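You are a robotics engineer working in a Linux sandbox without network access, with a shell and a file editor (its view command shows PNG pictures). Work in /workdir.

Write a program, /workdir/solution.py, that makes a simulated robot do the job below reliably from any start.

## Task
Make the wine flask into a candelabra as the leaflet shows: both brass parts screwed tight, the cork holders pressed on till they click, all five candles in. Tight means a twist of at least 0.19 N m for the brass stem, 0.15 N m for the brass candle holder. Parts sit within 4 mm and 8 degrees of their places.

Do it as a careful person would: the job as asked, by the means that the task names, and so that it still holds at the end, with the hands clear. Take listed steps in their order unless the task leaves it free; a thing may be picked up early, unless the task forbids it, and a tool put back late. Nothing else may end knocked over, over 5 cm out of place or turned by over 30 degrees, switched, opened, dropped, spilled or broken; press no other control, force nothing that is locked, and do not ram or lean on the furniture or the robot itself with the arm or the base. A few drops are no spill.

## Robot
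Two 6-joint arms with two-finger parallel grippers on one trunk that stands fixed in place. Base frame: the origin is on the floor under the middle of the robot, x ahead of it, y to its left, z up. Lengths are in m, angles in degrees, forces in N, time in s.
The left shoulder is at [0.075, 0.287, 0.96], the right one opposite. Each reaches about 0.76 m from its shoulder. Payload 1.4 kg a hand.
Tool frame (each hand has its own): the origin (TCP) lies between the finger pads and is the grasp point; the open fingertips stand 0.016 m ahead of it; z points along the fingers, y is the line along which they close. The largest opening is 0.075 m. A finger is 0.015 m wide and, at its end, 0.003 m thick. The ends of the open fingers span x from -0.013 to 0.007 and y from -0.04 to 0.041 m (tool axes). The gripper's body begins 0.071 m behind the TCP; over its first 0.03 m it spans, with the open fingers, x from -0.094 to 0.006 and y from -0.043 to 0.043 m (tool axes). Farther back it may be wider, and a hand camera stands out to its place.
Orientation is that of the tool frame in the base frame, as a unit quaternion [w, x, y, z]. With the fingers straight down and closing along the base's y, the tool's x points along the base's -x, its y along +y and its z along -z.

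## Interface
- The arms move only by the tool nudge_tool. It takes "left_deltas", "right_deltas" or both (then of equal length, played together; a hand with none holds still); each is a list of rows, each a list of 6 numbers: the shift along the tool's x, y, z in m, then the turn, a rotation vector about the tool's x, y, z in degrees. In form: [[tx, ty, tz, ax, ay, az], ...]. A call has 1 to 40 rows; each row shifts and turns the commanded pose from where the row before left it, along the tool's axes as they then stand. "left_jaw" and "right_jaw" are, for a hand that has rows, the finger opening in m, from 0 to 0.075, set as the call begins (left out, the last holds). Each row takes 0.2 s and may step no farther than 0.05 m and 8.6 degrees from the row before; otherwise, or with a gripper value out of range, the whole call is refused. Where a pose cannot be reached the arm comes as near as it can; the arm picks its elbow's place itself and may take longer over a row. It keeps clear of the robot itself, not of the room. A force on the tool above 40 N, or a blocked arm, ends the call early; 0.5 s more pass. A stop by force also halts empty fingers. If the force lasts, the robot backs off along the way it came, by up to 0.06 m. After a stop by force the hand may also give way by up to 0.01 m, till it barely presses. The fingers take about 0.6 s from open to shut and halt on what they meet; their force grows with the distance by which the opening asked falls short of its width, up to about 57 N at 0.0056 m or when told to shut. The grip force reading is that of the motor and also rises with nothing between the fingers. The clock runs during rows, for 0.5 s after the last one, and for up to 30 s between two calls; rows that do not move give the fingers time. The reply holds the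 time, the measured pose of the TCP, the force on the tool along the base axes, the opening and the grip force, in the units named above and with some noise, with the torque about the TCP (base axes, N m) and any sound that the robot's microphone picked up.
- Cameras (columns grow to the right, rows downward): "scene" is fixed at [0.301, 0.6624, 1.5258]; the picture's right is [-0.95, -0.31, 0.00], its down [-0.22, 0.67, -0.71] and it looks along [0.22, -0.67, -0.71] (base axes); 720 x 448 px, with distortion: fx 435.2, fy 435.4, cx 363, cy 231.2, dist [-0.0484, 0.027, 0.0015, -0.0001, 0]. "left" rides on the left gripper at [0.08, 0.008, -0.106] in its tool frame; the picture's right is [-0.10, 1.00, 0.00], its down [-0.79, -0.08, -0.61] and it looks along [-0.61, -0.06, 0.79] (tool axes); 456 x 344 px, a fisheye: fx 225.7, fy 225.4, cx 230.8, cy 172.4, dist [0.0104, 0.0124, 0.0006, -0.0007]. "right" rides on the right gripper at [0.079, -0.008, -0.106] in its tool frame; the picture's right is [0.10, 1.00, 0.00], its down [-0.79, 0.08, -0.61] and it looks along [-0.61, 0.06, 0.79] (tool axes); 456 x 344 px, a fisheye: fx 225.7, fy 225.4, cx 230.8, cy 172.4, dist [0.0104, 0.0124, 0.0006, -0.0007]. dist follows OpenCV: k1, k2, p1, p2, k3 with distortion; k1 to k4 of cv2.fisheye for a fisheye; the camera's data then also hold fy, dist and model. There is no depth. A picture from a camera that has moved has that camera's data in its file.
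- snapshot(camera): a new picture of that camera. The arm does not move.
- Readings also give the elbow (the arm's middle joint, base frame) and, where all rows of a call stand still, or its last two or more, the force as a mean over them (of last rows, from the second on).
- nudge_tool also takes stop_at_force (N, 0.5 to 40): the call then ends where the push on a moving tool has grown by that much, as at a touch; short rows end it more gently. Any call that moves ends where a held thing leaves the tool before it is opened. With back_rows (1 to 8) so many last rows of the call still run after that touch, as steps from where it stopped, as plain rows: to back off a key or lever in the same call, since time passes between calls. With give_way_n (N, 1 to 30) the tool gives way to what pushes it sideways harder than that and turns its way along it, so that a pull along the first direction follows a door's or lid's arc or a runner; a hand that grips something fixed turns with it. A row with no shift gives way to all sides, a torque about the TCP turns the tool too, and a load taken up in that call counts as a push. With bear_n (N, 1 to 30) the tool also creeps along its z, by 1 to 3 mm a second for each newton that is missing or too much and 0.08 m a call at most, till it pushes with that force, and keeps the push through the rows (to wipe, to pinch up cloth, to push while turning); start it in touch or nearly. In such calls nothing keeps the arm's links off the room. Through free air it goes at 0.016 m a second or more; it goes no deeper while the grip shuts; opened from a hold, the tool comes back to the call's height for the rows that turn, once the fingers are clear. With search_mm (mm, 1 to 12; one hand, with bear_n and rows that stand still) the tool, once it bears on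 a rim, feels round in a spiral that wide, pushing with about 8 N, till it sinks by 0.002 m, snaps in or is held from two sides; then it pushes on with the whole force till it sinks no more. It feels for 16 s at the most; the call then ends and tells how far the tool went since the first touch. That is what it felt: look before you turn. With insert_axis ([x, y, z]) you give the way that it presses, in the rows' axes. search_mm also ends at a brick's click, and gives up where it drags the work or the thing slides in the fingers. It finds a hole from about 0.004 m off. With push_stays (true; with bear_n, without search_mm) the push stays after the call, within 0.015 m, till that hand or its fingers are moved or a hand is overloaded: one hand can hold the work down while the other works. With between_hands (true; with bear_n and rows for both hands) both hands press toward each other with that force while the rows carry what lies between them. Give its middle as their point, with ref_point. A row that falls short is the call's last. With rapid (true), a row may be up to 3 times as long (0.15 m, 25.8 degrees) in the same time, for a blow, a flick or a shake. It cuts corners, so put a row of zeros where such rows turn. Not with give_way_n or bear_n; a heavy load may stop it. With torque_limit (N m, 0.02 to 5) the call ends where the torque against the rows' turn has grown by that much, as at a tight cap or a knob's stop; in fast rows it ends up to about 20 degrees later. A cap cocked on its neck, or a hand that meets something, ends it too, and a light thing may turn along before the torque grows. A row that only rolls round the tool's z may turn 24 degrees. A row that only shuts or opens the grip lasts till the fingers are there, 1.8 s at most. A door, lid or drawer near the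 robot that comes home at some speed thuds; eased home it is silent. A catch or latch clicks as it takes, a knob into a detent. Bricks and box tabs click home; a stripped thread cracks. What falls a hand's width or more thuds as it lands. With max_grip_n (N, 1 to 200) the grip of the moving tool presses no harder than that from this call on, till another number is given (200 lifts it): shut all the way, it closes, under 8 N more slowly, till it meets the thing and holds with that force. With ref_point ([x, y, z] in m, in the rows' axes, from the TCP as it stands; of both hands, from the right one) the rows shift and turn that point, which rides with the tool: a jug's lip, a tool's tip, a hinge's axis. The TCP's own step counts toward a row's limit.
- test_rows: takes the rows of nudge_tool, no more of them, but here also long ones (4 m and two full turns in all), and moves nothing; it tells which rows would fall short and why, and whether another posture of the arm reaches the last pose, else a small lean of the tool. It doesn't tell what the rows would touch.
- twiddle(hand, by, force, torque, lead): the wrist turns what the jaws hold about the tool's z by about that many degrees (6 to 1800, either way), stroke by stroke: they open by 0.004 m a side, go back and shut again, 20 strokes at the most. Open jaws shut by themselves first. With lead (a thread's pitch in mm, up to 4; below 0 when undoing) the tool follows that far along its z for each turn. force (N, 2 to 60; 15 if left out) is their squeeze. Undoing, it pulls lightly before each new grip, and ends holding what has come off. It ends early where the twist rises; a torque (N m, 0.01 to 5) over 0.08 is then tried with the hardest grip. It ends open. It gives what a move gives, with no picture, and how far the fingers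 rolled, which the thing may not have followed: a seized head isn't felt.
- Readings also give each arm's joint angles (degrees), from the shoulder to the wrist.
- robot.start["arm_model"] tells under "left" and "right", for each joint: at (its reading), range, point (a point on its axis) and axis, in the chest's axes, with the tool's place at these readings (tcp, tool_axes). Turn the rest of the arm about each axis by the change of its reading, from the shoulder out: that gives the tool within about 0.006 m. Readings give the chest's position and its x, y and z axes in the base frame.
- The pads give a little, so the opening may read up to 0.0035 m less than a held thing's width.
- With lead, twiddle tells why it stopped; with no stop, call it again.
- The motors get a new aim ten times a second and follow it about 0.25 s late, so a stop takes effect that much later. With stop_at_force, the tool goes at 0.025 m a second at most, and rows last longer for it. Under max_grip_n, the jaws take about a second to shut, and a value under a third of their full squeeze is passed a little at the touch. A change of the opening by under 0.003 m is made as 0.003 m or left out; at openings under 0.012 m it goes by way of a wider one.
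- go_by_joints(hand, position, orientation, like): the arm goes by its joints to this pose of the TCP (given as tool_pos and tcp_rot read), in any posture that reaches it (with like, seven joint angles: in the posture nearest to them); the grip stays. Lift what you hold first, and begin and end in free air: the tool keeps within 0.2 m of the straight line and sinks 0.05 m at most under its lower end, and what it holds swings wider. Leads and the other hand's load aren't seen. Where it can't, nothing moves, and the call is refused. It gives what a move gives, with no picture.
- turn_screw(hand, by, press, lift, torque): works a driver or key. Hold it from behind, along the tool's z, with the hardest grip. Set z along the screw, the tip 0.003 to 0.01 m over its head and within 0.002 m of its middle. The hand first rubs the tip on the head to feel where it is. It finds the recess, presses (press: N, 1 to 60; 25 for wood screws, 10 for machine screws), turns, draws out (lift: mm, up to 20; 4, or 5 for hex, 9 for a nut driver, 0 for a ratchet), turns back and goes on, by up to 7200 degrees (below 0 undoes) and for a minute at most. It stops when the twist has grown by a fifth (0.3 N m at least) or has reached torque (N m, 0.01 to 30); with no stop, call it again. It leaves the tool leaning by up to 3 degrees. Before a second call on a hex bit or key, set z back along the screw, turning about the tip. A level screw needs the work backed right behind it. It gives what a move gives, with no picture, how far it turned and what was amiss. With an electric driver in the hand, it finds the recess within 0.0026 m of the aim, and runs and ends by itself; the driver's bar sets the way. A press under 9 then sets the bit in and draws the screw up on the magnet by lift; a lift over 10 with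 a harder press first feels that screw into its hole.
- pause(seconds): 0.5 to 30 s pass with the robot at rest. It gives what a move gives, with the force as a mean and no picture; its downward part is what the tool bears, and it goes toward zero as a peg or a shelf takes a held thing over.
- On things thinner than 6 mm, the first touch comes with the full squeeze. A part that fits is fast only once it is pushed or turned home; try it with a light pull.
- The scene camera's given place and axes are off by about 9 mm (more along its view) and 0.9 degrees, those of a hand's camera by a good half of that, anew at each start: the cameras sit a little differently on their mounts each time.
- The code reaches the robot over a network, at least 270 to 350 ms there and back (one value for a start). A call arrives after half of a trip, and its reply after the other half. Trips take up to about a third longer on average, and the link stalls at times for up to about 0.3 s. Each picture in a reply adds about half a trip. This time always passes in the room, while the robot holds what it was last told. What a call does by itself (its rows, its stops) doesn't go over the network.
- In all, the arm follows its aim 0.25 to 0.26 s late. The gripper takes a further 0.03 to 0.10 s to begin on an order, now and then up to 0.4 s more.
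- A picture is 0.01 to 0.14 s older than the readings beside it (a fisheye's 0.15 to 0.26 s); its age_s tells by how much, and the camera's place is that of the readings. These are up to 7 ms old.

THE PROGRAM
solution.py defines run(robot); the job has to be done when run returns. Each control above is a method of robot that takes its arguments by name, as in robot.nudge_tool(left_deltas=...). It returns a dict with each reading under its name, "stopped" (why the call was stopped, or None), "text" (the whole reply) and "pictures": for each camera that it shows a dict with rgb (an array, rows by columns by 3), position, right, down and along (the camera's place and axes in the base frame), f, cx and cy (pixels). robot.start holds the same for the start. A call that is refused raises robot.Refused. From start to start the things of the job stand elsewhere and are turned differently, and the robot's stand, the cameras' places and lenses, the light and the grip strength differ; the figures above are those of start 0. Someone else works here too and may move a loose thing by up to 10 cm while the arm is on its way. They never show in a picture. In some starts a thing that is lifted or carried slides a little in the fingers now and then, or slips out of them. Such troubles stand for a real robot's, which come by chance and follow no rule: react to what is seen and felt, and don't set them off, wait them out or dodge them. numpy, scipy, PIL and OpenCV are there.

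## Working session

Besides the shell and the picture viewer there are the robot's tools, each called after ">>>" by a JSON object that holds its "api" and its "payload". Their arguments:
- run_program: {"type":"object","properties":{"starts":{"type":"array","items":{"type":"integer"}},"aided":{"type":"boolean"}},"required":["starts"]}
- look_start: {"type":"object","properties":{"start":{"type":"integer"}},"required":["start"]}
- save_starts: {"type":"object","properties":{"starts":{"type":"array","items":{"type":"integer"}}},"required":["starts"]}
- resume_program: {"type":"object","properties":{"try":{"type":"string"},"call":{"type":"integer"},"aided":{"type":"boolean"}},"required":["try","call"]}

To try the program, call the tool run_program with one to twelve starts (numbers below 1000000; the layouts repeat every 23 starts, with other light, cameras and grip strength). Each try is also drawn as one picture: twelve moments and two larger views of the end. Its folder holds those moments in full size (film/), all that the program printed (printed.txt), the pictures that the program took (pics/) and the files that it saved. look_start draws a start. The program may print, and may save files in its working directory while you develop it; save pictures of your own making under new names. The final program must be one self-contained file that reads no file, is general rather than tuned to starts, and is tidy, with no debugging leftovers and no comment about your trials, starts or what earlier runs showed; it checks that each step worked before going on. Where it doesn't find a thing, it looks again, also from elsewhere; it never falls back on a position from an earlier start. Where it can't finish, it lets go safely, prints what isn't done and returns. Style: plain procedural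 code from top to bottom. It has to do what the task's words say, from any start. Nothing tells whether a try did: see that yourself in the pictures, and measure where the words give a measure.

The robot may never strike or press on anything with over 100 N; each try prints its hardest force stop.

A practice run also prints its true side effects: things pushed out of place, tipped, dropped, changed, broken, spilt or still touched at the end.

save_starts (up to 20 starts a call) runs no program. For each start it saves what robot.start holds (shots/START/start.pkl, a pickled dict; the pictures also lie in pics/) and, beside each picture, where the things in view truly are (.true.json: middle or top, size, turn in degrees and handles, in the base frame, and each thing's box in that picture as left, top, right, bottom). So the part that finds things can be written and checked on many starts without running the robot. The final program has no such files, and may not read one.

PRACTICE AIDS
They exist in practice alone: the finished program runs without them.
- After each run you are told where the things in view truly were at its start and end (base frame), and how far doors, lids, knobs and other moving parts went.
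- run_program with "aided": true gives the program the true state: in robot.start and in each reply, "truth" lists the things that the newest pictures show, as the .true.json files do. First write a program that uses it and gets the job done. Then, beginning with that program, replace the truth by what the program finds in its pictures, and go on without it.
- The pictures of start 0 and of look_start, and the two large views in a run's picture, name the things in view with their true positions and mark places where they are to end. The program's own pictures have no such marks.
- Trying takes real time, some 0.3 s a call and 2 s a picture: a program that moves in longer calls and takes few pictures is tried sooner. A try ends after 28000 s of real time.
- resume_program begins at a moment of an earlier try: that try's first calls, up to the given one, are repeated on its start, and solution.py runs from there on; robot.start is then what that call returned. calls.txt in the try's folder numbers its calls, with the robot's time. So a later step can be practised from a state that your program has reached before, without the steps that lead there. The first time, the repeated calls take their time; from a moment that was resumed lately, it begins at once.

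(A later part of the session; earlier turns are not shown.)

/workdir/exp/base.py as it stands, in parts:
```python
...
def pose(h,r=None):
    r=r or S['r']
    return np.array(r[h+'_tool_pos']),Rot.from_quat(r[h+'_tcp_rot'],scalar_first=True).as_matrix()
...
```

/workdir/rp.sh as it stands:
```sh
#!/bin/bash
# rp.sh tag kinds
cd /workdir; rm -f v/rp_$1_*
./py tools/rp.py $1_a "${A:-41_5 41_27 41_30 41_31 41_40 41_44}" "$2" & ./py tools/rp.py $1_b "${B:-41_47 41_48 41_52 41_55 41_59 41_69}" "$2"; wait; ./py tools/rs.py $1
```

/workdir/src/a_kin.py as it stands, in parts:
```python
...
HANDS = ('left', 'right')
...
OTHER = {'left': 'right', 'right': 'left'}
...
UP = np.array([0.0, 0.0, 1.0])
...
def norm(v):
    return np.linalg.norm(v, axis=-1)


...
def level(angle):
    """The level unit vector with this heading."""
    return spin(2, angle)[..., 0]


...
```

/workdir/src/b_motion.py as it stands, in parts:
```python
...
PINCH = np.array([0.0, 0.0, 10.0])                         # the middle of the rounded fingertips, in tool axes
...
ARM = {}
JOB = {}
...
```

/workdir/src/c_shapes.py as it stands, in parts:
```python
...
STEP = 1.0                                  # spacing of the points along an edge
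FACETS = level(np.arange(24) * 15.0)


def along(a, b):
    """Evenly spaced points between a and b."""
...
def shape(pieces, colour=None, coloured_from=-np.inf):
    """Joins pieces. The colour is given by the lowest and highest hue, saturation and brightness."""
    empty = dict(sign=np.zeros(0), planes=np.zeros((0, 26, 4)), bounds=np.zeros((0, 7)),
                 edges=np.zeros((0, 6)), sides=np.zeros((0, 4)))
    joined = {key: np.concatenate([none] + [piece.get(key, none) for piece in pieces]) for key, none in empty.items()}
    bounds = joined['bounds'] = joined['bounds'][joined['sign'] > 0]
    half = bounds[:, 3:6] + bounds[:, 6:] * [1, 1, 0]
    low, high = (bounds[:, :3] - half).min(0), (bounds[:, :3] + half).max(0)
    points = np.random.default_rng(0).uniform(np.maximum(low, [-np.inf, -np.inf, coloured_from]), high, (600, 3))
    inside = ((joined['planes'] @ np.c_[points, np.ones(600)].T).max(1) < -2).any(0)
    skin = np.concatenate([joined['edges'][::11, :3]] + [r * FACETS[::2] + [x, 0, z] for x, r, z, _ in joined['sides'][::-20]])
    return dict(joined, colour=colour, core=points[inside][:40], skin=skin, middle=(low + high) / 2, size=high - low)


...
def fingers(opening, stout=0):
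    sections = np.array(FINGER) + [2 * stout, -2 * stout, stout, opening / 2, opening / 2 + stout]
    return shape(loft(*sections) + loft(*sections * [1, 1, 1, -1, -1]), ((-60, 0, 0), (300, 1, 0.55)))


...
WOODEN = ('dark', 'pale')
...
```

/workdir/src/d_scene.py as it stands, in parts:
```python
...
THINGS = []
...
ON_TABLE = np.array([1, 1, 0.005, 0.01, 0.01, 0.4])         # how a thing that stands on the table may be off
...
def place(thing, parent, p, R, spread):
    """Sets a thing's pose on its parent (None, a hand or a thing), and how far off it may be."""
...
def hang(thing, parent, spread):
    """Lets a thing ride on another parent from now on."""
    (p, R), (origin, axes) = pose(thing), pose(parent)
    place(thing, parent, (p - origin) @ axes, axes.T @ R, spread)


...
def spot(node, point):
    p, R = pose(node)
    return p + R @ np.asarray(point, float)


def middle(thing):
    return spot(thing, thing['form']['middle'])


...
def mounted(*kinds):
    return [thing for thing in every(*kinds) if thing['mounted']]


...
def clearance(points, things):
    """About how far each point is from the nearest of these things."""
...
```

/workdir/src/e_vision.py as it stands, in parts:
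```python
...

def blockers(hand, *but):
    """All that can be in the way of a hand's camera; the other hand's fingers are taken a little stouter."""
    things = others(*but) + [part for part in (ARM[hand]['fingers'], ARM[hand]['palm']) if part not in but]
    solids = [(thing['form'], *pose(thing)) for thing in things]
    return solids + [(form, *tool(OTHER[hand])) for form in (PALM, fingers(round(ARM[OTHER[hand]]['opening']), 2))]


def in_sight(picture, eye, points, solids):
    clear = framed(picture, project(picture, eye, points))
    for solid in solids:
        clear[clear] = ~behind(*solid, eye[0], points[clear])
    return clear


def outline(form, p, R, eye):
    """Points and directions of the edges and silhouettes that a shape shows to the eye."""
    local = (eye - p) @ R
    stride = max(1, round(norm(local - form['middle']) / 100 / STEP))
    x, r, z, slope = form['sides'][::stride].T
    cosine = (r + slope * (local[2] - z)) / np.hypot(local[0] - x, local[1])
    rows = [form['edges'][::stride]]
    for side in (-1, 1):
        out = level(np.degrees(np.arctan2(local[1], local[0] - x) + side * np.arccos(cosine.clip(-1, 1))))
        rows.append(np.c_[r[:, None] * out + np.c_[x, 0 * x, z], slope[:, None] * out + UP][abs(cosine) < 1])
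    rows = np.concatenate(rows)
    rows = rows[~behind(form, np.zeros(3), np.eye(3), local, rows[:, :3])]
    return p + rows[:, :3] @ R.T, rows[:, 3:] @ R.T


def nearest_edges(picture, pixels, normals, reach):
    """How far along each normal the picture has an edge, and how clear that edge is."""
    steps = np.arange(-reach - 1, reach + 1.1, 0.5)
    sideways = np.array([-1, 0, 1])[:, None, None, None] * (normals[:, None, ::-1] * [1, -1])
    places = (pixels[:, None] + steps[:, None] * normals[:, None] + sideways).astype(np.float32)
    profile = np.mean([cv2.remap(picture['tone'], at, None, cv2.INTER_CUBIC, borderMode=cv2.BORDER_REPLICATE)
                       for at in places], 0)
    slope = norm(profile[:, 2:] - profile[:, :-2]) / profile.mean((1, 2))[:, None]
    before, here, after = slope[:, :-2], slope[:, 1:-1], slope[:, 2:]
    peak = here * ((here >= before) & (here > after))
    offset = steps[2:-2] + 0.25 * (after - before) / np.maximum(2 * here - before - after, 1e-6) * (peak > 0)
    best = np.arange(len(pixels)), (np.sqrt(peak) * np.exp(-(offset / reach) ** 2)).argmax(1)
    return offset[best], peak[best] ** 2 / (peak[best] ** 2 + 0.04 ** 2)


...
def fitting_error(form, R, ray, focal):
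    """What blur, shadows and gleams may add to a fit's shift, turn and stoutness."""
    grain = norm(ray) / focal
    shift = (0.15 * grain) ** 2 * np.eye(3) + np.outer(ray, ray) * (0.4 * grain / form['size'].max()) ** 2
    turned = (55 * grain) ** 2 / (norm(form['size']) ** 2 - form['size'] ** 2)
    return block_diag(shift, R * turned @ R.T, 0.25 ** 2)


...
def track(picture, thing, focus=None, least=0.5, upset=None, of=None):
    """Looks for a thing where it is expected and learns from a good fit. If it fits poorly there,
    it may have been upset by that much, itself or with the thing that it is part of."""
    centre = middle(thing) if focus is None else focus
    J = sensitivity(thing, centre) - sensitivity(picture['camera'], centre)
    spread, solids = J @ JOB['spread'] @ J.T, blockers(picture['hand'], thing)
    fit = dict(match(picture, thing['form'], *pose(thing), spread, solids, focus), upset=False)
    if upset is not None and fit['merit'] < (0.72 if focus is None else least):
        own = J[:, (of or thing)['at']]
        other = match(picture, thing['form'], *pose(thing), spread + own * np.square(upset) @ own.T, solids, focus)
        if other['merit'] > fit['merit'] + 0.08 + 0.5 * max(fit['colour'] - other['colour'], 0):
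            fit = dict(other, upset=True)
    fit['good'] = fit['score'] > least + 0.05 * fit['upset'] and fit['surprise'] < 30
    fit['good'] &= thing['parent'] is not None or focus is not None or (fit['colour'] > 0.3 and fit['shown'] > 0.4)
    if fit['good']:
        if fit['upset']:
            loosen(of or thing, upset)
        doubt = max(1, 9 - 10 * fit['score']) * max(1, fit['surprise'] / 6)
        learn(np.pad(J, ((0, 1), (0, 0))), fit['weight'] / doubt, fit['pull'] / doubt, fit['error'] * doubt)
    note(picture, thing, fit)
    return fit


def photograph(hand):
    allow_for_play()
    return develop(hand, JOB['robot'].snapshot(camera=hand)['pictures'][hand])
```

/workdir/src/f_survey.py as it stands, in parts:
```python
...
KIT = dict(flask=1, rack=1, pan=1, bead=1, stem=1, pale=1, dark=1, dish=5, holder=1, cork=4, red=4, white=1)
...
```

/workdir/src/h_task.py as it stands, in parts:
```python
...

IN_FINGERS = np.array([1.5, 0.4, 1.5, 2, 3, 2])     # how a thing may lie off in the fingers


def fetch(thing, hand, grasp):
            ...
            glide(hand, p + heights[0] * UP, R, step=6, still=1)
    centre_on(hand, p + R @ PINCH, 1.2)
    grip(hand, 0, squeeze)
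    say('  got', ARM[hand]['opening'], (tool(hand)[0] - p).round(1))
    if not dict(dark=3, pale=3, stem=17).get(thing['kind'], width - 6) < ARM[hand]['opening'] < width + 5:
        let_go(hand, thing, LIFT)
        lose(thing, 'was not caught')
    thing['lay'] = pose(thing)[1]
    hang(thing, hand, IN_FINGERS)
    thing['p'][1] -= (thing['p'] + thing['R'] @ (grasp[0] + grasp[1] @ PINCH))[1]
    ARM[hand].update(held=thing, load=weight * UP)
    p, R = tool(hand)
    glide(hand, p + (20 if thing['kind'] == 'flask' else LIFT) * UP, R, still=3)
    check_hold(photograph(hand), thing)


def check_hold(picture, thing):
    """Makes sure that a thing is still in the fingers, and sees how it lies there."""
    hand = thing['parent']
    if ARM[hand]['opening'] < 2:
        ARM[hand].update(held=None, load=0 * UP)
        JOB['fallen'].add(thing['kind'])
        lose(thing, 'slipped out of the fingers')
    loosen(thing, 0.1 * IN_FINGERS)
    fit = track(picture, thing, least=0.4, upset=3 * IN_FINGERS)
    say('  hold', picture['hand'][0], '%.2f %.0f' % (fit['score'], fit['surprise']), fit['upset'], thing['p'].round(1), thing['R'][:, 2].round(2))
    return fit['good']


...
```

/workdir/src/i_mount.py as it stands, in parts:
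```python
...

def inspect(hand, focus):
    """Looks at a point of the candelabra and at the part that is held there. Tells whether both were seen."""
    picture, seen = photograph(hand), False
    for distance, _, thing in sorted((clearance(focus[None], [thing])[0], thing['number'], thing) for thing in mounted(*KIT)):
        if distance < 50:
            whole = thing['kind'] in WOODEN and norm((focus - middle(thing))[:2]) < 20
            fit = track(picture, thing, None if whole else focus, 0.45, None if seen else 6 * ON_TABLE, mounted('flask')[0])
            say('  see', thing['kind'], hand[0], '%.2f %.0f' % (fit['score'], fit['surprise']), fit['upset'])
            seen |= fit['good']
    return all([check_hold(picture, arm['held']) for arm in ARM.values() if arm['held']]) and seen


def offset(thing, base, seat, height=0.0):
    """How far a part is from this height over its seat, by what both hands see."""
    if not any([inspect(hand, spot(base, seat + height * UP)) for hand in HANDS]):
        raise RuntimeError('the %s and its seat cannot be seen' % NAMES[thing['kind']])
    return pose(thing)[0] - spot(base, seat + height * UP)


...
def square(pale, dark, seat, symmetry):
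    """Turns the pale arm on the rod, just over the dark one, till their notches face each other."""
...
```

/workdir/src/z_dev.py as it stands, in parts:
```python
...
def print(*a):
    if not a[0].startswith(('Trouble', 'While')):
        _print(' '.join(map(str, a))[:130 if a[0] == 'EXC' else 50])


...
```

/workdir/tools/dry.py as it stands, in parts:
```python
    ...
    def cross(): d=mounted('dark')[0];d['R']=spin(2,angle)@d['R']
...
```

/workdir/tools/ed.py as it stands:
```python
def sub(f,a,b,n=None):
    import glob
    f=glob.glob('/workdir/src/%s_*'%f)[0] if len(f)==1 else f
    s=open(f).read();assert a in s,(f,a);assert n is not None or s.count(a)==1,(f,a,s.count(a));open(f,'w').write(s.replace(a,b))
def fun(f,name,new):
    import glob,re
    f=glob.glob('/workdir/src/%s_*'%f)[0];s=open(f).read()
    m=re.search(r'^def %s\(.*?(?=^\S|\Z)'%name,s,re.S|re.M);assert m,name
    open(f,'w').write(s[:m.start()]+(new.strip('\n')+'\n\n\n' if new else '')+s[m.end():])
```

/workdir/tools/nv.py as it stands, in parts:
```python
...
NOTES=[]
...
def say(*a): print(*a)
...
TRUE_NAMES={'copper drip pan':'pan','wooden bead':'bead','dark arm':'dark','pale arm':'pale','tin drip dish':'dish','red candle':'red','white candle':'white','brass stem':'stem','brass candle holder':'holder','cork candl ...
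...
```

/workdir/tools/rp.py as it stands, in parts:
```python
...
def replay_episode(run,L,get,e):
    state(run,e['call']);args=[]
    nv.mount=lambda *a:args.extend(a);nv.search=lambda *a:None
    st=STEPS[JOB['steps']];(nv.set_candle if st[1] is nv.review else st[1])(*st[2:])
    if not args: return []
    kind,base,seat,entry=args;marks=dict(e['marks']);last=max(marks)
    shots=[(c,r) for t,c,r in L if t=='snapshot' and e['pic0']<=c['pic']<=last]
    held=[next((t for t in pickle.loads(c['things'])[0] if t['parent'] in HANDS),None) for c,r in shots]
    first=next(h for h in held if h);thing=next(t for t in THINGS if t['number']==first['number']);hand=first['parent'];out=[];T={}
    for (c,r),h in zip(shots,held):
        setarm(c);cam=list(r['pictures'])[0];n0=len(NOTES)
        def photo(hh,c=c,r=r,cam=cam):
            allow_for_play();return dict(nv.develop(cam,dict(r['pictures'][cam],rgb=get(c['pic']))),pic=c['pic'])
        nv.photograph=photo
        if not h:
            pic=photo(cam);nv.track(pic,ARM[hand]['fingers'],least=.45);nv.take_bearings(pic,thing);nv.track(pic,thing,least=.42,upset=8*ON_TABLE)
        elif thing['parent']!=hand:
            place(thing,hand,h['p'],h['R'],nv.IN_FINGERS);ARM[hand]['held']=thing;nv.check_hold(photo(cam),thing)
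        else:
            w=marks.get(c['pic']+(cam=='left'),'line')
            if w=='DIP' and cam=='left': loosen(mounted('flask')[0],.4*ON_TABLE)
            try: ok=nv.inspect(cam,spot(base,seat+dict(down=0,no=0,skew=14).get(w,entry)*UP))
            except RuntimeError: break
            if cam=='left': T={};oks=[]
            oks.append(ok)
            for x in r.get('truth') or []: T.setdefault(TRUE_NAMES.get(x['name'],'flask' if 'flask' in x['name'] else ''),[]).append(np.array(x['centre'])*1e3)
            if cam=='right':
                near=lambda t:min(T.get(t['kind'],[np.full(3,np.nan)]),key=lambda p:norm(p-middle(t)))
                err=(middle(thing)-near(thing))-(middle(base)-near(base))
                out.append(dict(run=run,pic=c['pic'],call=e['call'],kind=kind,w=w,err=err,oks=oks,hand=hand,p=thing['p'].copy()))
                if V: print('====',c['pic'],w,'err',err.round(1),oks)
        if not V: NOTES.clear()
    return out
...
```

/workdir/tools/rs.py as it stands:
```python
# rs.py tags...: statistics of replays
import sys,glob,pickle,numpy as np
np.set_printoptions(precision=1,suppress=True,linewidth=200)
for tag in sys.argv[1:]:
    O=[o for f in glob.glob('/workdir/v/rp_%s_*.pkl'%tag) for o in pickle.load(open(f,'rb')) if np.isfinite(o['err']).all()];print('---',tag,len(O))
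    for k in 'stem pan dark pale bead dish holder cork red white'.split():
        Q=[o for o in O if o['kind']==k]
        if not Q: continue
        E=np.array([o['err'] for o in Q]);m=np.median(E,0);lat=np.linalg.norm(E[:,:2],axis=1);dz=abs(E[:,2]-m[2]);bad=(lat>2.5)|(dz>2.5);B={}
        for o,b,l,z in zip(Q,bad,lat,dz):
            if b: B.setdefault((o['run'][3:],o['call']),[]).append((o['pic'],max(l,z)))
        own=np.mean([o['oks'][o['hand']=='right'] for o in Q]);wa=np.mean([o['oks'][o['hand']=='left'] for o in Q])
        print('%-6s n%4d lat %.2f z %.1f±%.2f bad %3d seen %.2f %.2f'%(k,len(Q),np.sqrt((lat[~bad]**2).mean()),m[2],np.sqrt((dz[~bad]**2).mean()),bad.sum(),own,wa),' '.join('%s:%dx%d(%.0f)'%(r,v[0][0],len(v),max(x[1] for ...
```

View /workdir/v/a.png

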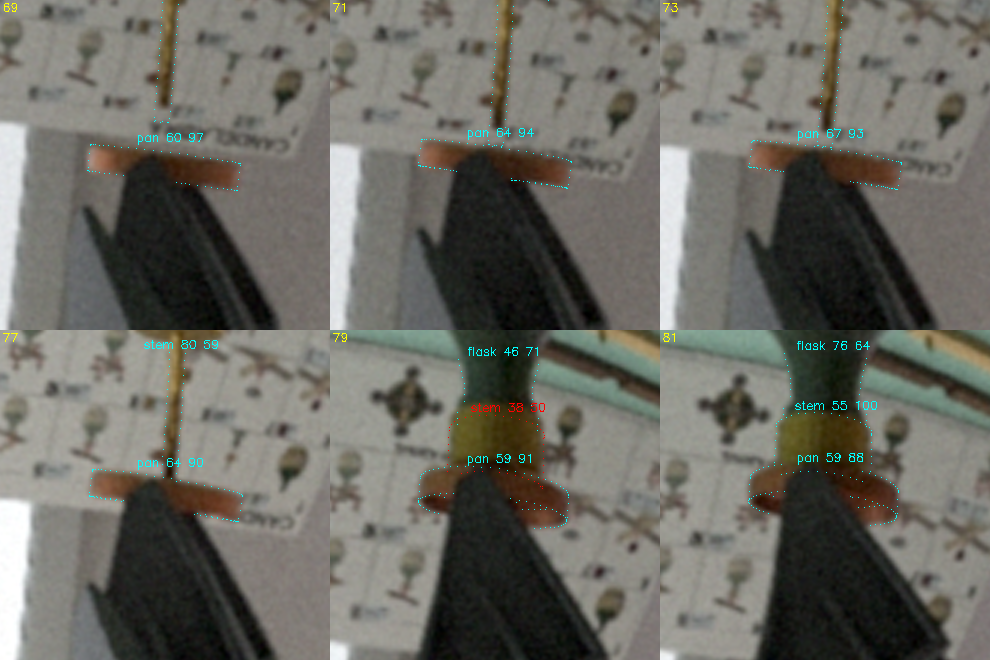

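```bash
cd /workdir && ./py - <<'P'
from ed import *
fun('e','blockers','''
def blockers(hand, *but):
    """All that can be in the way of a hand's camera; the other hand's fingers are taken a little stouter."""
    other = ARM[OTHER[hand]]
    stout = dict(other['fingers'], form=fingers(round(other['opening']), 2))
    things = THINGS + [ARM[hand]['fingers'], ARM[hand]['palm'], stout, other['palm']]
    return [(thing['form'], *pose(thing)) for thing in things if all(thing['at'] != left_out['at'] for left_out in but)]
''')
sub('e','''def nearest_edges(''','''def as_one(picture, things, focus):
    """What a picture shows of the outlines of several things around a point, as one thing that moves with the first."""
    eye, (p, R), edges = pose(picture['camera']), pose(things[0]), []
    for thing in things:
        points, directions = outline(thing['form'], *pose(thing), eye[0])
        clear = in_sight(picture, eye, points, blockers(picture['hand'], thing))
        edges.append(np.c_[(points - p) @ R, directions @ R][clear & (norm(points - focus) < 0.6 * norm(eye[0] - focus))])
    form = dict(NO_SHAPE, edges=np.concatenate(edges), middle=(focus - p) @ R, size=np.full(3, 30), rough=True)
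    return dict(things[0], form=form, parts=things)


def nearest_edges(''')
sub('e',"stride = max(1, round(norm(local - form['middle']) / 100 / STEP))","stride = max(1, round(norm(local - form['middle']) / 100 / STEP)) if len(form['planes']) else 1")
sub('e',"blockers(picture['hand'], thing)\n    fit = dict","blockers(picture['hand'], *thing.get('parts', [thing]))\n    fit = dict")
sub('e',"shift = (0.15 * grain) ** 2 * np.eye(3)","shift = ((0.5 if 'rough' in form else 0.15) * grain) ** 2 * np.eye(3)")
sub('c','''    empty = dict(sign=np.zeros(0), planes=np.zeros((0, 26, 4)), bounds=np.zeros((0, 7)),
                 edges=np.zeros((0, 6)), sides=np.zeros((0, 4)))
''','')
sub('c',"for key, none in empty.items()}","for key, none in NO_SHAPE.items()}")
sub('c',"FACETS = level(np.arange(24) * 15.0)\n","""FACETS = level(np.arange(24) * 15.0)
NO_SHAPE = dict(sign=np.zeros(0), planes=np.zeros((0, 26, 4)), bounds=np.zeros((0, 7)),
                edges=np.zeros((0, 6)), sides=np.zeros((0, 4)), core=np.zeros((0, 3)))
""")
fun('i','inspect','''
def inspect(hand, focus):
    """Looks at a point of the candelabra and at the part that is held there. Tells whether both were seen.
    The large outlines come first, so that the small ones aren't mistaken for something in the background."""
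    picture, seen = photograph(hand), False
    fit = track(picture, as_one(picture, mounted('flask') + mounted(*KIT.keys() - {'flask'}), focus), None, 0.4, 6 * ON_TABLE)
    say('  see all', hand[0], '%.2f %.0f' % (fit['score'], fit['surprise']), fit['upset'])
    for distance, _, thing in sorted((clearance(focus[None], [thing])[0], thing['number'], thing) for thing in mounted(*KIT)):
        if distance < 50:
            whole = thing['kind'] in WOODEN and norm((focus - middle(thing))[:2]) < 20
            fit = track(picture, thing, None if whole else focus, 0.45)
            say('  see', thing['kind'], hand[0], '%.2f %.0f' % (fit['score'], fit['surprise']), fit['upset'])
            seen |= fit['good']
    if ARM[OTHER[hand]]['held']:
        fit = track(picture, as_one(picture, [ARM[OTHER[hand]]['fingers']], spot(OTHER[hand], PINCH)), spot(OTHER[hand], PINCH), 0.4)
        say('  see fingers', hand[0], '%.2f %.0f' % (fit['score'], fit['surprise']), fit.get('change', UP)[:3].round(1))
    return all([check_hold(picture, arm['held']) for arm in ARM.values() if arm['held']]) and seen
''')
P
./py tools/rp.py x 41_48:69 all "69,71,73,77,79,81" 2.2 3 180 | head -50
```

```text
  hold l 0.61 5 False [ 4.2 -0.  18. ] [-0.63  0.01 -0.77]
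  see all l 0.67 6 False
  see stem l 0.51 2 False
  hold l 0.60 3 False [ 3.9 -0.1 18.7] [-0.64  0.01 -0.77]
  see all r 0.64 1 False
  see stem r 0.72 0 False
  see fingers r 0.56 6 [ 1.1 -2.  -0.9]
  hold r 0.60 4 False [ 4.6 -0.1 17.7] [-0.64  0.01 -0.77]
==== 69 line err [0.8 0.3 0.2] [np.True_, np.True_]
  see all l 0.70 4 False
  see stem l 0.58 0 False
  hold l 0.59 4 False [ 4.3 -0.2 18.2] [-0.64  0.01 -0.77]
  see all r 0.65 1 False
  see stem r 0.72 0 False
  see fingers r 0.48 9 [-0.4 -3.2 -0. ]
  hold r 0.60 2 False [ 4.6 -0.2 17.8] [-0.64  0.01 -0.77]
==== 71 line err [-0.   0.1  0.4] [np.True_, np.True_]
  see all l 0.75 4 False
  see stem l 0.60 1 False
  hold l 0.59 2 False [ 4.4 -0.2 18.2] [-0.64  0.01 -0.77]
  see all r 0.63 1 False
  see stem r 0.72 0 False
  see fingers r 0.51 12 [-1.1 -3.5 -0.2]
  hold r 0.63 1 False [ 4.5 -0.2 18. ] [-0.64  0.01 -0.77]
==== 73 line err [0.1 0.1 0.1] [np.True_, np.True_]
  see all l 0.74 3 False
  see stem l 0.63 0 False
  hold l 0.60 3 False [ 4.4 -0.2 18.2] [-0.64  0.01 -0.77]
  see all r 0.64 1 False
  see stem r 0.69 0 False
  see fingers r 0.47 12 [-1.5 -3.9  0.3]
  hold r 0.61 1 False [ 4.5 -0.2 18.1] [-0.64  0.01 -0.77]
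==== 75 line err [-0.4  0.4  0.2] [np.True_, np.True_]
  see all l 0.72 4 False
  see stem l 0.64 1 False
  hold l 0.60 0 False [ 4.4 -0.2 18.3] [-0.64  0.01 -0.77]
  see all r 0.66 2 False
  see stem r 0.76 0 False
  see fingers r 0.55 13 [-0.4 -3.3 -0.3]
  hold r 0.65 2 False [ 4.6 -0.2 18. ] [-0.64  0.01 -0.77]
==== 77 DIP err [0.1 0.3 0.9] [np.True_, np.True_]
  see all l 0.63 1 False
  see stem l 0.64 4 False
  see flask l 0.89 1 False
  hold l 0.62 0 False [ 4.7 -0.3 17.9] [-0.64  0.01 -0.77]
  see all r 0.69 1 False
  see stem r 0.62 2 False
  see flask r 0.79 0 False
  see fingers r 0.60 9 [ 0.2 -1.5 -0.6]
  hold r 0.58 7 False [ 4.9 -0.2 17.5] [-0.64  0.01 -0.77]
```

View /workdir/v/a.png

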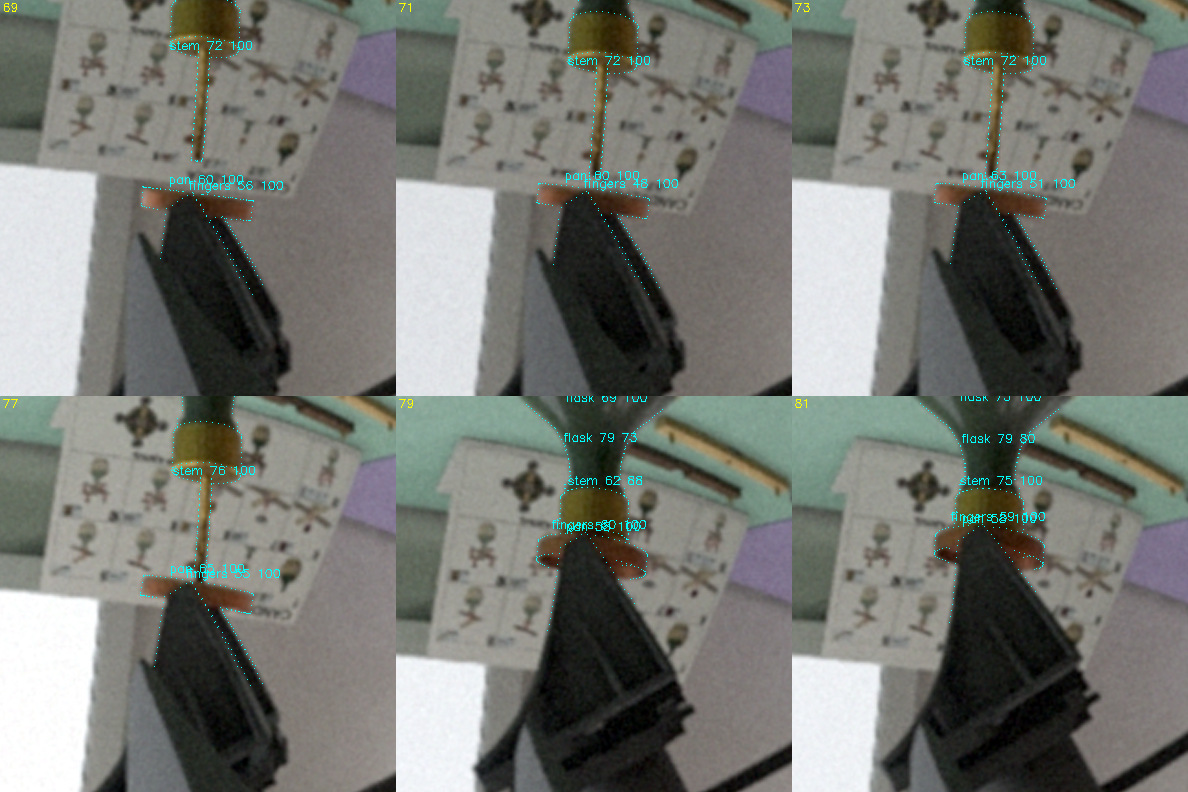

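```bash
cd /workdir && ./py - <<'P'
from ed import *
sub('tools/rs.py'," if np.isfinite(o['err']).all()]","]")
sub('tools/rs.py',"E=np.array([o['err'] for o in Q]);","E=np.nan_to_num([o['err'] for o in Q]);P0={};D=np.array([np.linalg.norm(o['p']-P0.setdefault((o['run'],o['call']),o['p'])) for o in Q]);E[:,0]+=D*(D>4)*np.isnan([o['err'][0] for o in Q]);")
P
./py tools/rs.py base | grep "stem\|cork\|red"; time ./rp.sh g1 all
```

```text
stem   n  63 lat 0.00 z 0.0±0.00 bad   0 seen 0.86 0.95 
cork   n 204 lat 0.00 z 0.0±0.00 bad   1 seen 0.98 1.00 31:419x1(4)
red    n 353 lat 0.04 z 0.0±0.04 bad  41 seen 1.00 1.00 47:478x1(4) 52:385x1(7) 55:432x13(12) 59:337x6(13) 59:397x2(9) 69:400x3(8) 69:460x2(7) 5:470x3(7) 30:464x1(9) 31:485x1(5) 31:551x1(8) 31:573x2(7) 40:478x2(6) 44:389x1(5) 44:411x2(6)
--- g1 1601
stem   n  63 lat 0.00 z 0.0±0.00 bad   0 seen 0.90 1.00 
pan    n  80 lat 1.02 z 0.3±0.55 bad   0 seen 1.00 0.99 
dark   n  68 lat 0.97 z -0.1±0.59 bad   9 seen 0.74 1.00 31:73x5(7) 55:106x4(4)
pale   n 158 lat 0.87 z 0.0±0.35 bad   0 seen 0.99 1.00 
bead   n  67 lat 0.74 z -0.1±0.46 bad   0 seen 1.00 1.00 
dish   n 411 lat 1.36 z 0.1±0.50 bad  58 seen 0.98 0.92 5:278x1(14) 27:284x5(4) 30:266x4(4) 30:310x5(20) 40:202x2(3) 44:249x1(4) 44:261x1(3) 47:216x26(6) 48:263x8(30) 55:324x4(4) 59:257x1(3)
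holder n  94 lat 0.67 z 0.2±0.51 bad   1 seen 1.00 1.00 40:174x1(3)
cork   n 204 lat 0.00 z 0.0±0.00 bad   5 seen 0.97 1.00 31:391x5(6)
red    n 353 lat 0.03 z 0.0±0.05 bad  31 seen 1.00 0.99 5:386x2(7) 5:470x2(6) 31:483x1(5) 31:577x4(11) 40:478x2(6) 44:389x1(5) 44:411x2(6) 47:478x1(4) 52:385x1(7) 55:466x5(8) 55:500x2(7) 55:564x1(5) 59:371x1(4) 59:397x2(9) 69:400x4(8)
white  n 103 lat 0.71 z 1.2±0.51 bad  10 seen 1.00 1.00 31:503x9(13) 69:436x1(3)/workdir/src/e_vision.py:165: RuntimeWarning: Mean of empty slice.
  shown = clear.mean()
numpy/_core/_methods.py:144: RuntimeWarning: invalid value encountered in scalar divide
  ret = ret.dtype.type(ret / rcount)
/workdir/src/e_vision.py:165: RuntimeWarning: Mean of empty slice.
  shown = clear.mean()
numpy/_core/_methods.py:144: RuntimeWarning: invalid value encountered in scalar divide
  ret = ret.dtype.type(ret / rcount)

real	7m33.606s
user	14m35.084s
sys	0m5.073s
```

```bash
cd /workdir && for a in 41_47:216 41_30:310 41_48:263; do echo $a; ./py tools/rp.py x $a all v | grep -v "see pale\|see dark\|see dish\|see pan\|see bead\|see stem" | head -26 | cut -c1-70; done
```

```text
41_47:216
  hold r 0.60 6 False [ 3.1  0.1 19. ] [-0.58 -0.   -0.82]
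  see all l 0.56 1 False
  see fingers l 0.48 6 [ 0.8  2.5 -2.2]
  hold l 0.67 3 False [ 3.9  0.1 17.8] [-0.58  0.01 -0.82]
  see all r 0.54 1 False
  hold r 0.54 4 False [ 3.5  0.1 18.6] [-0.58  0.   -0.82]
==== 208 line err [ 0.3 -1.4  0.2] [np.True_, np.True_]
  see all l 0.56 1 False
  see fingers l 0.43 6 [ 0.2  2.6 -1.5]
  hold l 0.56 10 False [ 3.7  0.1 18.3] [-0.58  0.   -0.81]
  see all r 0.55 3 False
  hold r 0.49 2 False [ 3.6  0.1 18.6] [-0.58  0.   -0.82]
==== 210 line err [ 1.  -2.2  0.8] [np.True_, np.True_]
  see all l 0.56 1 False
  see fingers l 0.40 9 [ 0.8  2.3 -1.4]
  hold l 0.56 1 False [ 3.7  0.1 18.6] [-0.58  0.   -0.81]
  see all r 0.58 1 False
  hold r 0.50 1 False [ 3.4  0.1 19. ] [-0.58 -0.   -0.82]
==== 212 line err [-0.1 -1.7  0.7] [np.True_, np.True_]
  see all l 0.56 1 False
  see fingers l 0.43 7 [ 0.1  2.9 -0.4]
  hold l 0.53 1 False [ 3.6  0.1 18.9] [-0.58 -0.   -0.81]
  see all r 0.57 2 False
  hold r 0.50 1 False [ 3.4  0.1 19.2] [-0.58 -0.   -0.82]
==== 214 line err [ 0.3 -1.6  0.6] [np.True_, np.True_]
  see all l 0.56 1 False
41_30:310
  hold l 0.52 2 False [ 6.8 -0.1 17.7] [-0.68  0.01 -0.74]
  see all l 0.50 6 False
  hold l 0.42 9 False [ 6.6 -0.1 18.2] [-0.67  0.01 -0.74]
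  see all r 0.62 3 False
  see fingers r 0.60 14 [ 1.  -2.5 -2.4]
  hold r 0.70 6 False [ 7.5 -0.1 17.3] [-0.66  0.01 -0.75]
==== 302 line err [ 1.3 -0.6  0.6] [np.True_, np.True_]
  see all l 0.53 4 False
  hold l 0.50 16 False [ 7.4 -0.1 17.5] [-0.66  0.01 -0.75]
  see all r 0.62 1 False
  see fingers r 0.59 13 [ 0.5 -2.4 -2.2]
  hold r 0.49 1 False [ 7.7 -0.1 17.1] [-0.66  0.   -0.75]
==== 304 line err [ 0.7 -0.9  0.1] [np.True_, np.True_]
  see all l 0.55 1 False
  hold l 0.49 10 False [ 7.5 -0.1 17.2] [-0.66  0.   -0.75]
  see all r 0.63 0 False
  see fingers r 0.60 11 [-0.2 -2.8 -2. ]
  hold r 0.49 4 False [ 7.7 -0.1 16.9] [-0.65  0.   -0.76]
==== 306 line err [ 0.2 -0.6  0.3] [np.True_, np.True_]
  see all l 0.54 1 False
  hold l 0.54 13 False [ 7.6 -0.1 17.1] [-0.65  0.   -0.76]
  see all r 0.62 1 False
  see fingers r 0.59 11 [-0.3 -2.8 -1.4]
  hold r 0.53 4 False [ 7.8 -0.1 16.9] [-0.65  0.   -0.76]
==== 308 line err [ 1.  -1.2  0.4] [np.True_, np.True_]
  see all l 0.56 1 False
41_48:263
  hold r 0.60 3 False [ 4.4  0.1 17.5] [-0.6  -0.02 -0.8 ]
  see all l 0.63 2 False
  see fingers l 0.63 11 [ 2.5  1.  -1.9]
  hold l 0.70 2 False [ 4.   0.1 18.1] [-0.59 -0.01 -0.8 ]
  see all r 0.47 1 False
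  hold r 0.56 1 False [ 3.8  0.1 18.5] [-0.59 -0.02 -0.8 ]
==== 261 line err [ 2.2  0.9 -0.6] [np.True_, np.True_]
  see all l 0.63 1 False
  see fingers l 0.52 14 [ 1.8  1.3 -2. ]
  hold l 0.58 11 True [-8.7  0.1 13.4] [-0.51 -0.02 -0.86]
  see all r 0.46 9 False
  hold r 0.37 1 False [-10.1   0.1  13.2] [-0.51 -0.02 -0.86]
==== 263 line err [ 7.   6.9 12.4] [np.True_, False]
  see all l 0.63 1 False
  see fingers l 0.73 19 [ 1.4  1.4 -1.9]
  hold l 0.69 11 False [-12.1   0.1  12. ] [-0.52 -0.02 -0.85]
  see all r 0.45 7 False
  hold r 0.32 1 False [-13.2   0.1  11.6] [-0.53 -0.02 -0.85]
==== 265 line err [ 9.4  8.7 15.4] [np.True_, False]
  see all l 0.62 1 False
  see fingers l 0.68 19 [ 1.1  1.8 -1.3]
  hold l 0.55 12 False [-13.8   0.1  11.9] [-0.55 -0.03 -0.84]
  see all r 0.44 2 False
  hold r 0.41 8 False [-14.8  -0.2  10.7] [-0.59 -0.03 -0.8 ]
==== 267 line err [ 8.7  8.1 17.6] [np.True_, np.True_]
  see all l 0.63 1 False
```

```bash
cd /workdir && ./py tools/rp.py x 41_30:310 all "302,306,308,310,311,312" 4 3 90 | tail -50 | grep -v "see pale\|see dark\|see dish\|see pan\|see bead\|see stem" | cut -c1-70
```

```text
  hold r 0.49 4 False [ 7.7 -0.1 16.9] [-0.65  0.   -0.76]
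==== 306 line err [ 0.2 -0.6  0.3] [np.True_, np.True_]
  see all l 0.54 1 False
  hold l 0.54 13 False [ 7.6 -0.1 17.1] [-0.65  0.   -0.76]
  see all r 0.62 1 False
  see fingers r 0.59 11 [-0.3 -2.8 -1.4]
  hold r 0.53 4 False [ 7.8 -0.1 16.9] [-0.65  0.   -0.76]
==== 308 line err [ 1.  -1.2  0.4] [np.True_, np.True_]
  see all l 0.56 1 False
  hold l 0.63 4 True [ 3.5 -0.4 23.5] [-0.63  0.01 -0.77]
  see all r 0.62 1 False
  see fingers r 0.58 12 [-0.2 -2.9 -1.4]
  hold r 0.40 8 False [ 2.8 -0.4 24.5] [-0.64  0.02 -0.77]
==== 310 line err [ 2.8 -9.5 -2. ] [np.True_, np.True_]
  see all l 0.54 1 False
  hold l 0.63 1 False [ 2.6 -0.4 24.9] [-0.63  0.02 -0.77]
  see all r 0.63 1 False
  see fingers r 0.58 12 [-0.  -2.3 -1.4]
  hold r 0.49 7 True [-7.5 -0.2 28. ] [-0.53  0.01 -0.85]
==== 312 line err [  5.7 -18.7   1.3] [np.True_, np.True_]
  see all l 0.50 1 False
  hold l 0.61 4 True [ 0.7 -0.7 27.5] [-0.59  0.02 -0.81]
  see all r 0.63 1 False
  see fingers r 0.57 13 [-0.1 -2.2 -1.6]
  hold r 0.48 12 False [ 3.4 -0.6 23.2] [-0.58  0.02 -0.82]
==== 314 DIP err [ 1.5 -8.  -1.9] [np.True_, np.True_]
  see all l 0.55 1 False
  hold l 0.60 3 False [ 3.2 -0.7 23.6] [-0.58  0.02 -0.81]
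  see all r 0.65 1 False
  see fingers r 0.58 13 [-0.2 -2.7 -1.2]
  hold r 0.45 11 False [ 3.4 -0.7 23.1] [-0.58  0.02 -0.82]
==== 316 down err [ 1.3 -7.7 -1.3] [np.True_, np.True_]
  see all l 0.56 5 False
  hold l 0.58 2 False [ 3.4 -0.7 23.3] [-0.58  0.02 -0.81]
  see all r 0.64 1 False
  see fingers r 0.58 15 [-0.5 -3.1 -1.5]
  hold r 0.45 8 False [ 3.4 -0.7 23.2] [-0.58  0.03 -0.81]
==== 318 down err [ 1.9 -7.7 -1.3] [np.True_, np.True_]
```

View /workdir/v/a.png

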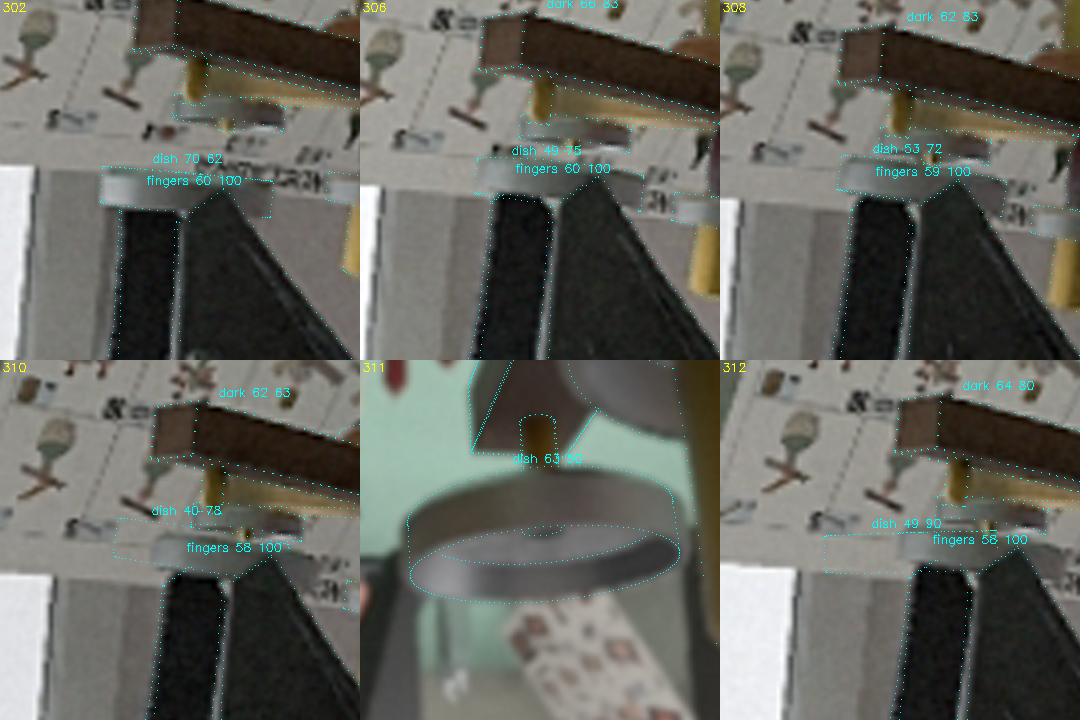

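```bash
cd /workdir && ./py - <<'P'
from ed import *
fun('d','loosen','''
def variance(spread):
    """A spread has one number for each unknown, or one column for each way in which they may change together."""
    return np.diag(np.square(spread)) if np.ndim(spread) == 1 else spread @ spread.T


def loosen(thing, spread):
    JOB['spread'][thing['at'], thing['at']] += variance(spread)
''')
sub('e',"spread + own * np.square(upset) @ own.T","spread + own @ variance(upset) @ own.T")
sub('e',"(0.4 * grain / form['size'].max()) ** 2","((0.4 * grain + 0.5) / form['size'].max()) ** 2")
sub('e',"shown = clear.mean()","shown = clear.sum() / max(len(clear), 1)")
sub('h',"""IN_FINGERS = np.array([1.5, 0.4, 1.5, 2, 3, 2])     # how a thing may lie off in the fingers

""","""IN_FINGERS = np.diag([1.5, 0.4, 1.5, 2, 3, 2])      # how a thing may lie off in the fingers
PIVOTED = np.diag([0, 0, 0, 0, 9, 0])               # what the other hand's camera can tell of a slip
SLID = np.c_[np.diag([1, 0.5, 1, 5, 9, 5]), [4.2, 0, 2.8, 0, 0, 0]]     # and what the hand's own can


def about_pinch(thing, spread):
    \"\"\"The spread of a held thing's pose when it shifts in the fingers and turns about their tips.\"\"\"
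    return np.r_[spread[:3] + np.radians(np.cross(spread[3:].T, thing['p'] - PINCH)).T, spread[3:]]

""")
sub('h',"    hang(thing, hand, IN_FINGERS)\n","    hang(thing, hand, np.zeros(6))\n    loosen(thing, about_pinch(thing, IN_FINGERS))\n")
sub('h',"""    loosen(thing, 0.1 * IN_FINGERS)
    fit = track(picture, thing, least=0.4, upset=3 * IN_FINGERS)
""","""    loosen(thing, about_pinch(thing, 0.1 * IN_FINGERS))
    fit = track(picture, thing, least=0.4, upset=about_pinch(thing, SLID if picture['hand'] == hand else PIVOTED))
""")
sub('i',"for hand in HANDS]):\n        raise RuntimeError('the %s and its seat","for hand in (thing['parent'], OTHER[thing['parent']])]):\n        raise RuntimeError('the %s and its seat")
s=open('tools/rp.py').read()
a=s.index("            w=marks.get");b=s.index("        if not V: NOTES.clear()")
s=s[:a]+'''            pair[cam]=(c,r)
            if len(pair)<2: continue
            w=marks.get(c['pic'],'line');oks={};T={}
            if w=='DIP': loosen(mounted('flask')[0],.4*ON_TABLE)
            try:
                for hh in hand,OTHER[hand]:
                    nv.photograph=lambda hh:photo(hh,*pair[hh],hh)
                    oks[hh]=bool(nv.inspect(hh,spot(base,seat+dict(down=0,no=0,skew=14).get(w,entry)*UP)))
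                    for x in pair[hh][1].get('truth') or []: T.setdefault(TRUE_NAMES.get(x['name']),[]).append(np.array(x['centre'])*1e3)
            except RuntimeError: break
            pair={};oks=[oks[h] for h in HANDS]
            near=lambda t:min(T.get(t['kind'],[np.full(3,np.nan)]),key=lambda p:norm(p-middle(t)))
            ref=min(mounted('dish'),key=lambda t:norm(middle(t)-middle(base))) if base['kind']=='cork' else base
            err=(middle(thing)-near(thing))-(middle(ref)-near(ref))
            out.append(dict(run=run,pic=c['pic'],call=e['call'],kind=kind,w=w,err=err,oks=oks,hand=hand,p=thing['p'].copy()))
            if V: print('====',c['pic'],w,'err',err.round(1),oks)
'''+s[b:]
s=s.replace("out=[];T={}","out=[];pair={}").replace("place(thing,hand,h['p'],h['R'],nv.IN_FINGERS)","place(thing,hand,h['p'],h['R'],np.zeros(6));loosen(thing,nv.about_pinch(thing,nv.IN_FINGERS))")
open('tools/rp.py','w').write(s)
P
time ./rp.sh g2 all
```

```text
--- g2 1601
stem   n  63 lat 0.00 z 0.0±0.00 bad   0 seen 0.90 1.00 
pan    n  80 lat 1.00 z 0.2±0.56 bad   0 seen 1.00 0.99 
dark   n  68 lat 1.08 z -0.1±0.56 bad   7 seen 0.74 0.96 55:106x4(4) 31:73x3(6)
pale   n 158 lat 0.83 z 0.0±0.36 bad   1 seen 1.00 0.99 44:120x1(10)
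bead   n  67 lat 0.71 z -0.1±0.44 bad   0 seen 1.00 1.00 
dish   n 411 lat 1.36 z 0.3±0.50 bad  10 seen 0.99 0.98 47:236x4(3) 59:257x1(3) 27:292x1(3) 40:208x1(3) 40:246x2(3) 44:261x1(3)
holder n  94 lat 0.67 z 0.2±0.47 bad   0 seen 1.00 1.00 
cork   n 204 lat 0.00 z 0.0±0.00 bad   2 seen 0.98 0.99 40:328x2(5)
red    n 353 lat 1.02 z 2.0±0.81 bad  14 seen 1.00 0.99 52:391x3(3) 55:452x4(3) 30:434x1(3) 31:547x2(8) 31:583x2(3) 40:470x2(4)
white  n 103 lat 0.58 z 1.3±0.45 bad   0 seen 1.00 1.00 
real	7m50.752s
user	15m10.124s
sys	0m5.611s
```

```bash
cd /workdir && for a in 41_44:120 41_31:547; do echo $a; ./py tools/rp.py x $a all v | grep  "hold\|====" | grep -v "see" | head -40 | cut -c1-70 | tail -19; done; ./py tools/rp.py x 41_31:73 all "71,72,73,74,75,77" 1.3 3 300 | head -30 | cut -c1-70
```

```text
41_44:120
==== 116 line err [-0.3  0.4 -0.1] [True, True]
  hold l 0.69 0 False [-16.9  -0.3  33.3] [-0.57  0.   -0.82]
  hold r 0.67 1 False [-16.7  -0.3  33.1] [-0.57  0.01 -0.82]
==== 118 line err [-0.5  0.4 -0.1] [True, True]
  hold l 0.67 1 False [-16.7  -0.3  33.2] [-0.57  0.01 -0.82]
  hold r 0.26 8 False [-16.7  -0.3  33.2] [-0.57  0.01 -0.82]
==== 120 DIP err [-0.3  0.7  9.9] [True, False]
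  hold l 0.66 1 False [-16.6  -0.3  33.2] [-0.57  0.   -0.82]
  hold r 0.63 2 False [-16.5  -0.3  33. ] [-0.57  0.   -0.82]
==== 122 skew err [-0.9  0.8 -0. ] [True, True]
  hold l 0.64 1 False [-16.5  -0.3  33.1] [-0.57  0.   -0.82]
  hold r 0.65 1 False [-16.4  -0.3  32.9] [-0.57  0.   -0.82]
==== 124 skew err [-1.3  0.2  0.3] [True, True]
  hold l 0.62 1 False [-16.5  -0.3  33. ] [-0.57  0.   -0.82]
  hold r 0.65 1 False [-16.4  -0.3  32.9] [-0.57  0.   -0.82]
==== 126 down err [-1.3 -0.2 -0. ] [True, True]
  hold l 0.65 1 False [-16.5  -0.3  33. ] [-0.57 -0.   -0.82]
  hold r 0.70 1 False [-16.5  -0.3  32.9] [-0.57  0.   -0.82]
==== 128 down err [-0.4  0.7  0.3] [True, True]
41_31:547
==== 549 line err [ 0.1 -0.6 -0.5] [True, True]
  hold r 0.80 1 True [52.7 -1.  63.3] [-0.68  0.02 -0.73]
  hold l 0.80 8 True [46.1 -0.9 69.8] [-0.58  0.02 -0.81]
==== 551 line err [0.4 0.5 0. ] [True, True]
  hold r 0.82 5 False [46.3 -0.3 69.3] [-0.59  0.01 -0.81]
  hold l 0.84 3 False [46.6 -0.3 68.8] [-0.59  0.01 -0.81]
==== 553 line err [0.6 0.1 0.2] [True, True]
  hold r 0.81 5 False [45.8 -0.1 69. ] [-0.58  0.   -0.81]
  hold l 0.71 7 False [46.1 -0.1 68.7] [-0.58  0.   -0.81]
==== 555 line err [-0.2 -0.5  1.2] [True, True]
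  hold r 0.85 2 False [45.5  0.  68.9] [-0.58  0.   -0.82]
  hold l 0.73 8 False [46.  -0.1 68.5] [-0.58  0.   -0.81]
==== 557 line err [ 0.5 -0.4  0.9] [True, True]
  hold r 0.81 0 False [46.  -0.  68.5] [-0.58  0.   -0.81]
  hold l 0.92 2 True [46.3 -0.  68.2] [-0.58  0.   -0.81]
==== 559 DIP err [-0.5 -0.2  1.8] [True, True]
  hold r 0.81 0 False [46.1  0.  68.2] [-0.58  0.   -0.81]
  hold l 0.89 2 False [46.2  0.  68. ] [-0.58  0.   -0.81]
==== 561 down err [-0.5 -0.8  0.4] [True, True]
  hold l 0.71 0 False [-15.8  -0.   34.4] [-0.58  0.   -0.82]
  see all l 0.56 8 False
  see stem l 0.00 0 False
  hold l 0.67 0 False [-15.9  -0.1  34.4] [-0.58  0.01 -0.82]
  see all r 0.50 3 False
  see stem r 0.58 6 False
  see fingers r 0.51 30 [-16.  -10.   -3.8]
  hold r 0.66 30 False [-15.8  -0.1  34.4] [-0.58  0.01 -0.82]
==== 73 line err [0.3 3.4 0.2] [False, False]
  see all l 0.46 3 False
  see stem l 0.00 0 False
  hold l 0.67 0 False [-15.8  -0.1  34.5] [-0.58  0.01 -0.81]
  see all r 0.50 3 False
  see stem r 0.75 4 False
  see fingers r 0.48 24 [-18.2  -8.9  -3.2]
  hold r 0.64 38 False [-15.8  -0.1  34.5] [-0.58  0.01 -0.81]
==== 75 line err [-1.3  1.8 -0.5] [False, False]
  see all l 0.48 9 False
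  see stem l 0.00 0 False
  hold l 0.66 0 False [-15.8  -0.1  34.5] [-0.58  0.01 -0.81]
  see all r 0.51 4 False
  see stem r 0.77 1 False
  see fingers r 0.48 24 [-17.2  -8.2  -3.3]
  hold r 0.62 39 False [-15.8  -0.1  34.5] [-0.58  0.01 -0.81]
==== 77 line err [-1.   1.6 -0.8] [False, False]
  see all l 0.53 6 False
  see stem l 0.00 0 False
  hold l 0.63 0 False [-15.8  -0.1  34.5] [-0.58  0.01 -0.81]
  see all r 0.50 4 False
  see stem r 0.67 1 False
```

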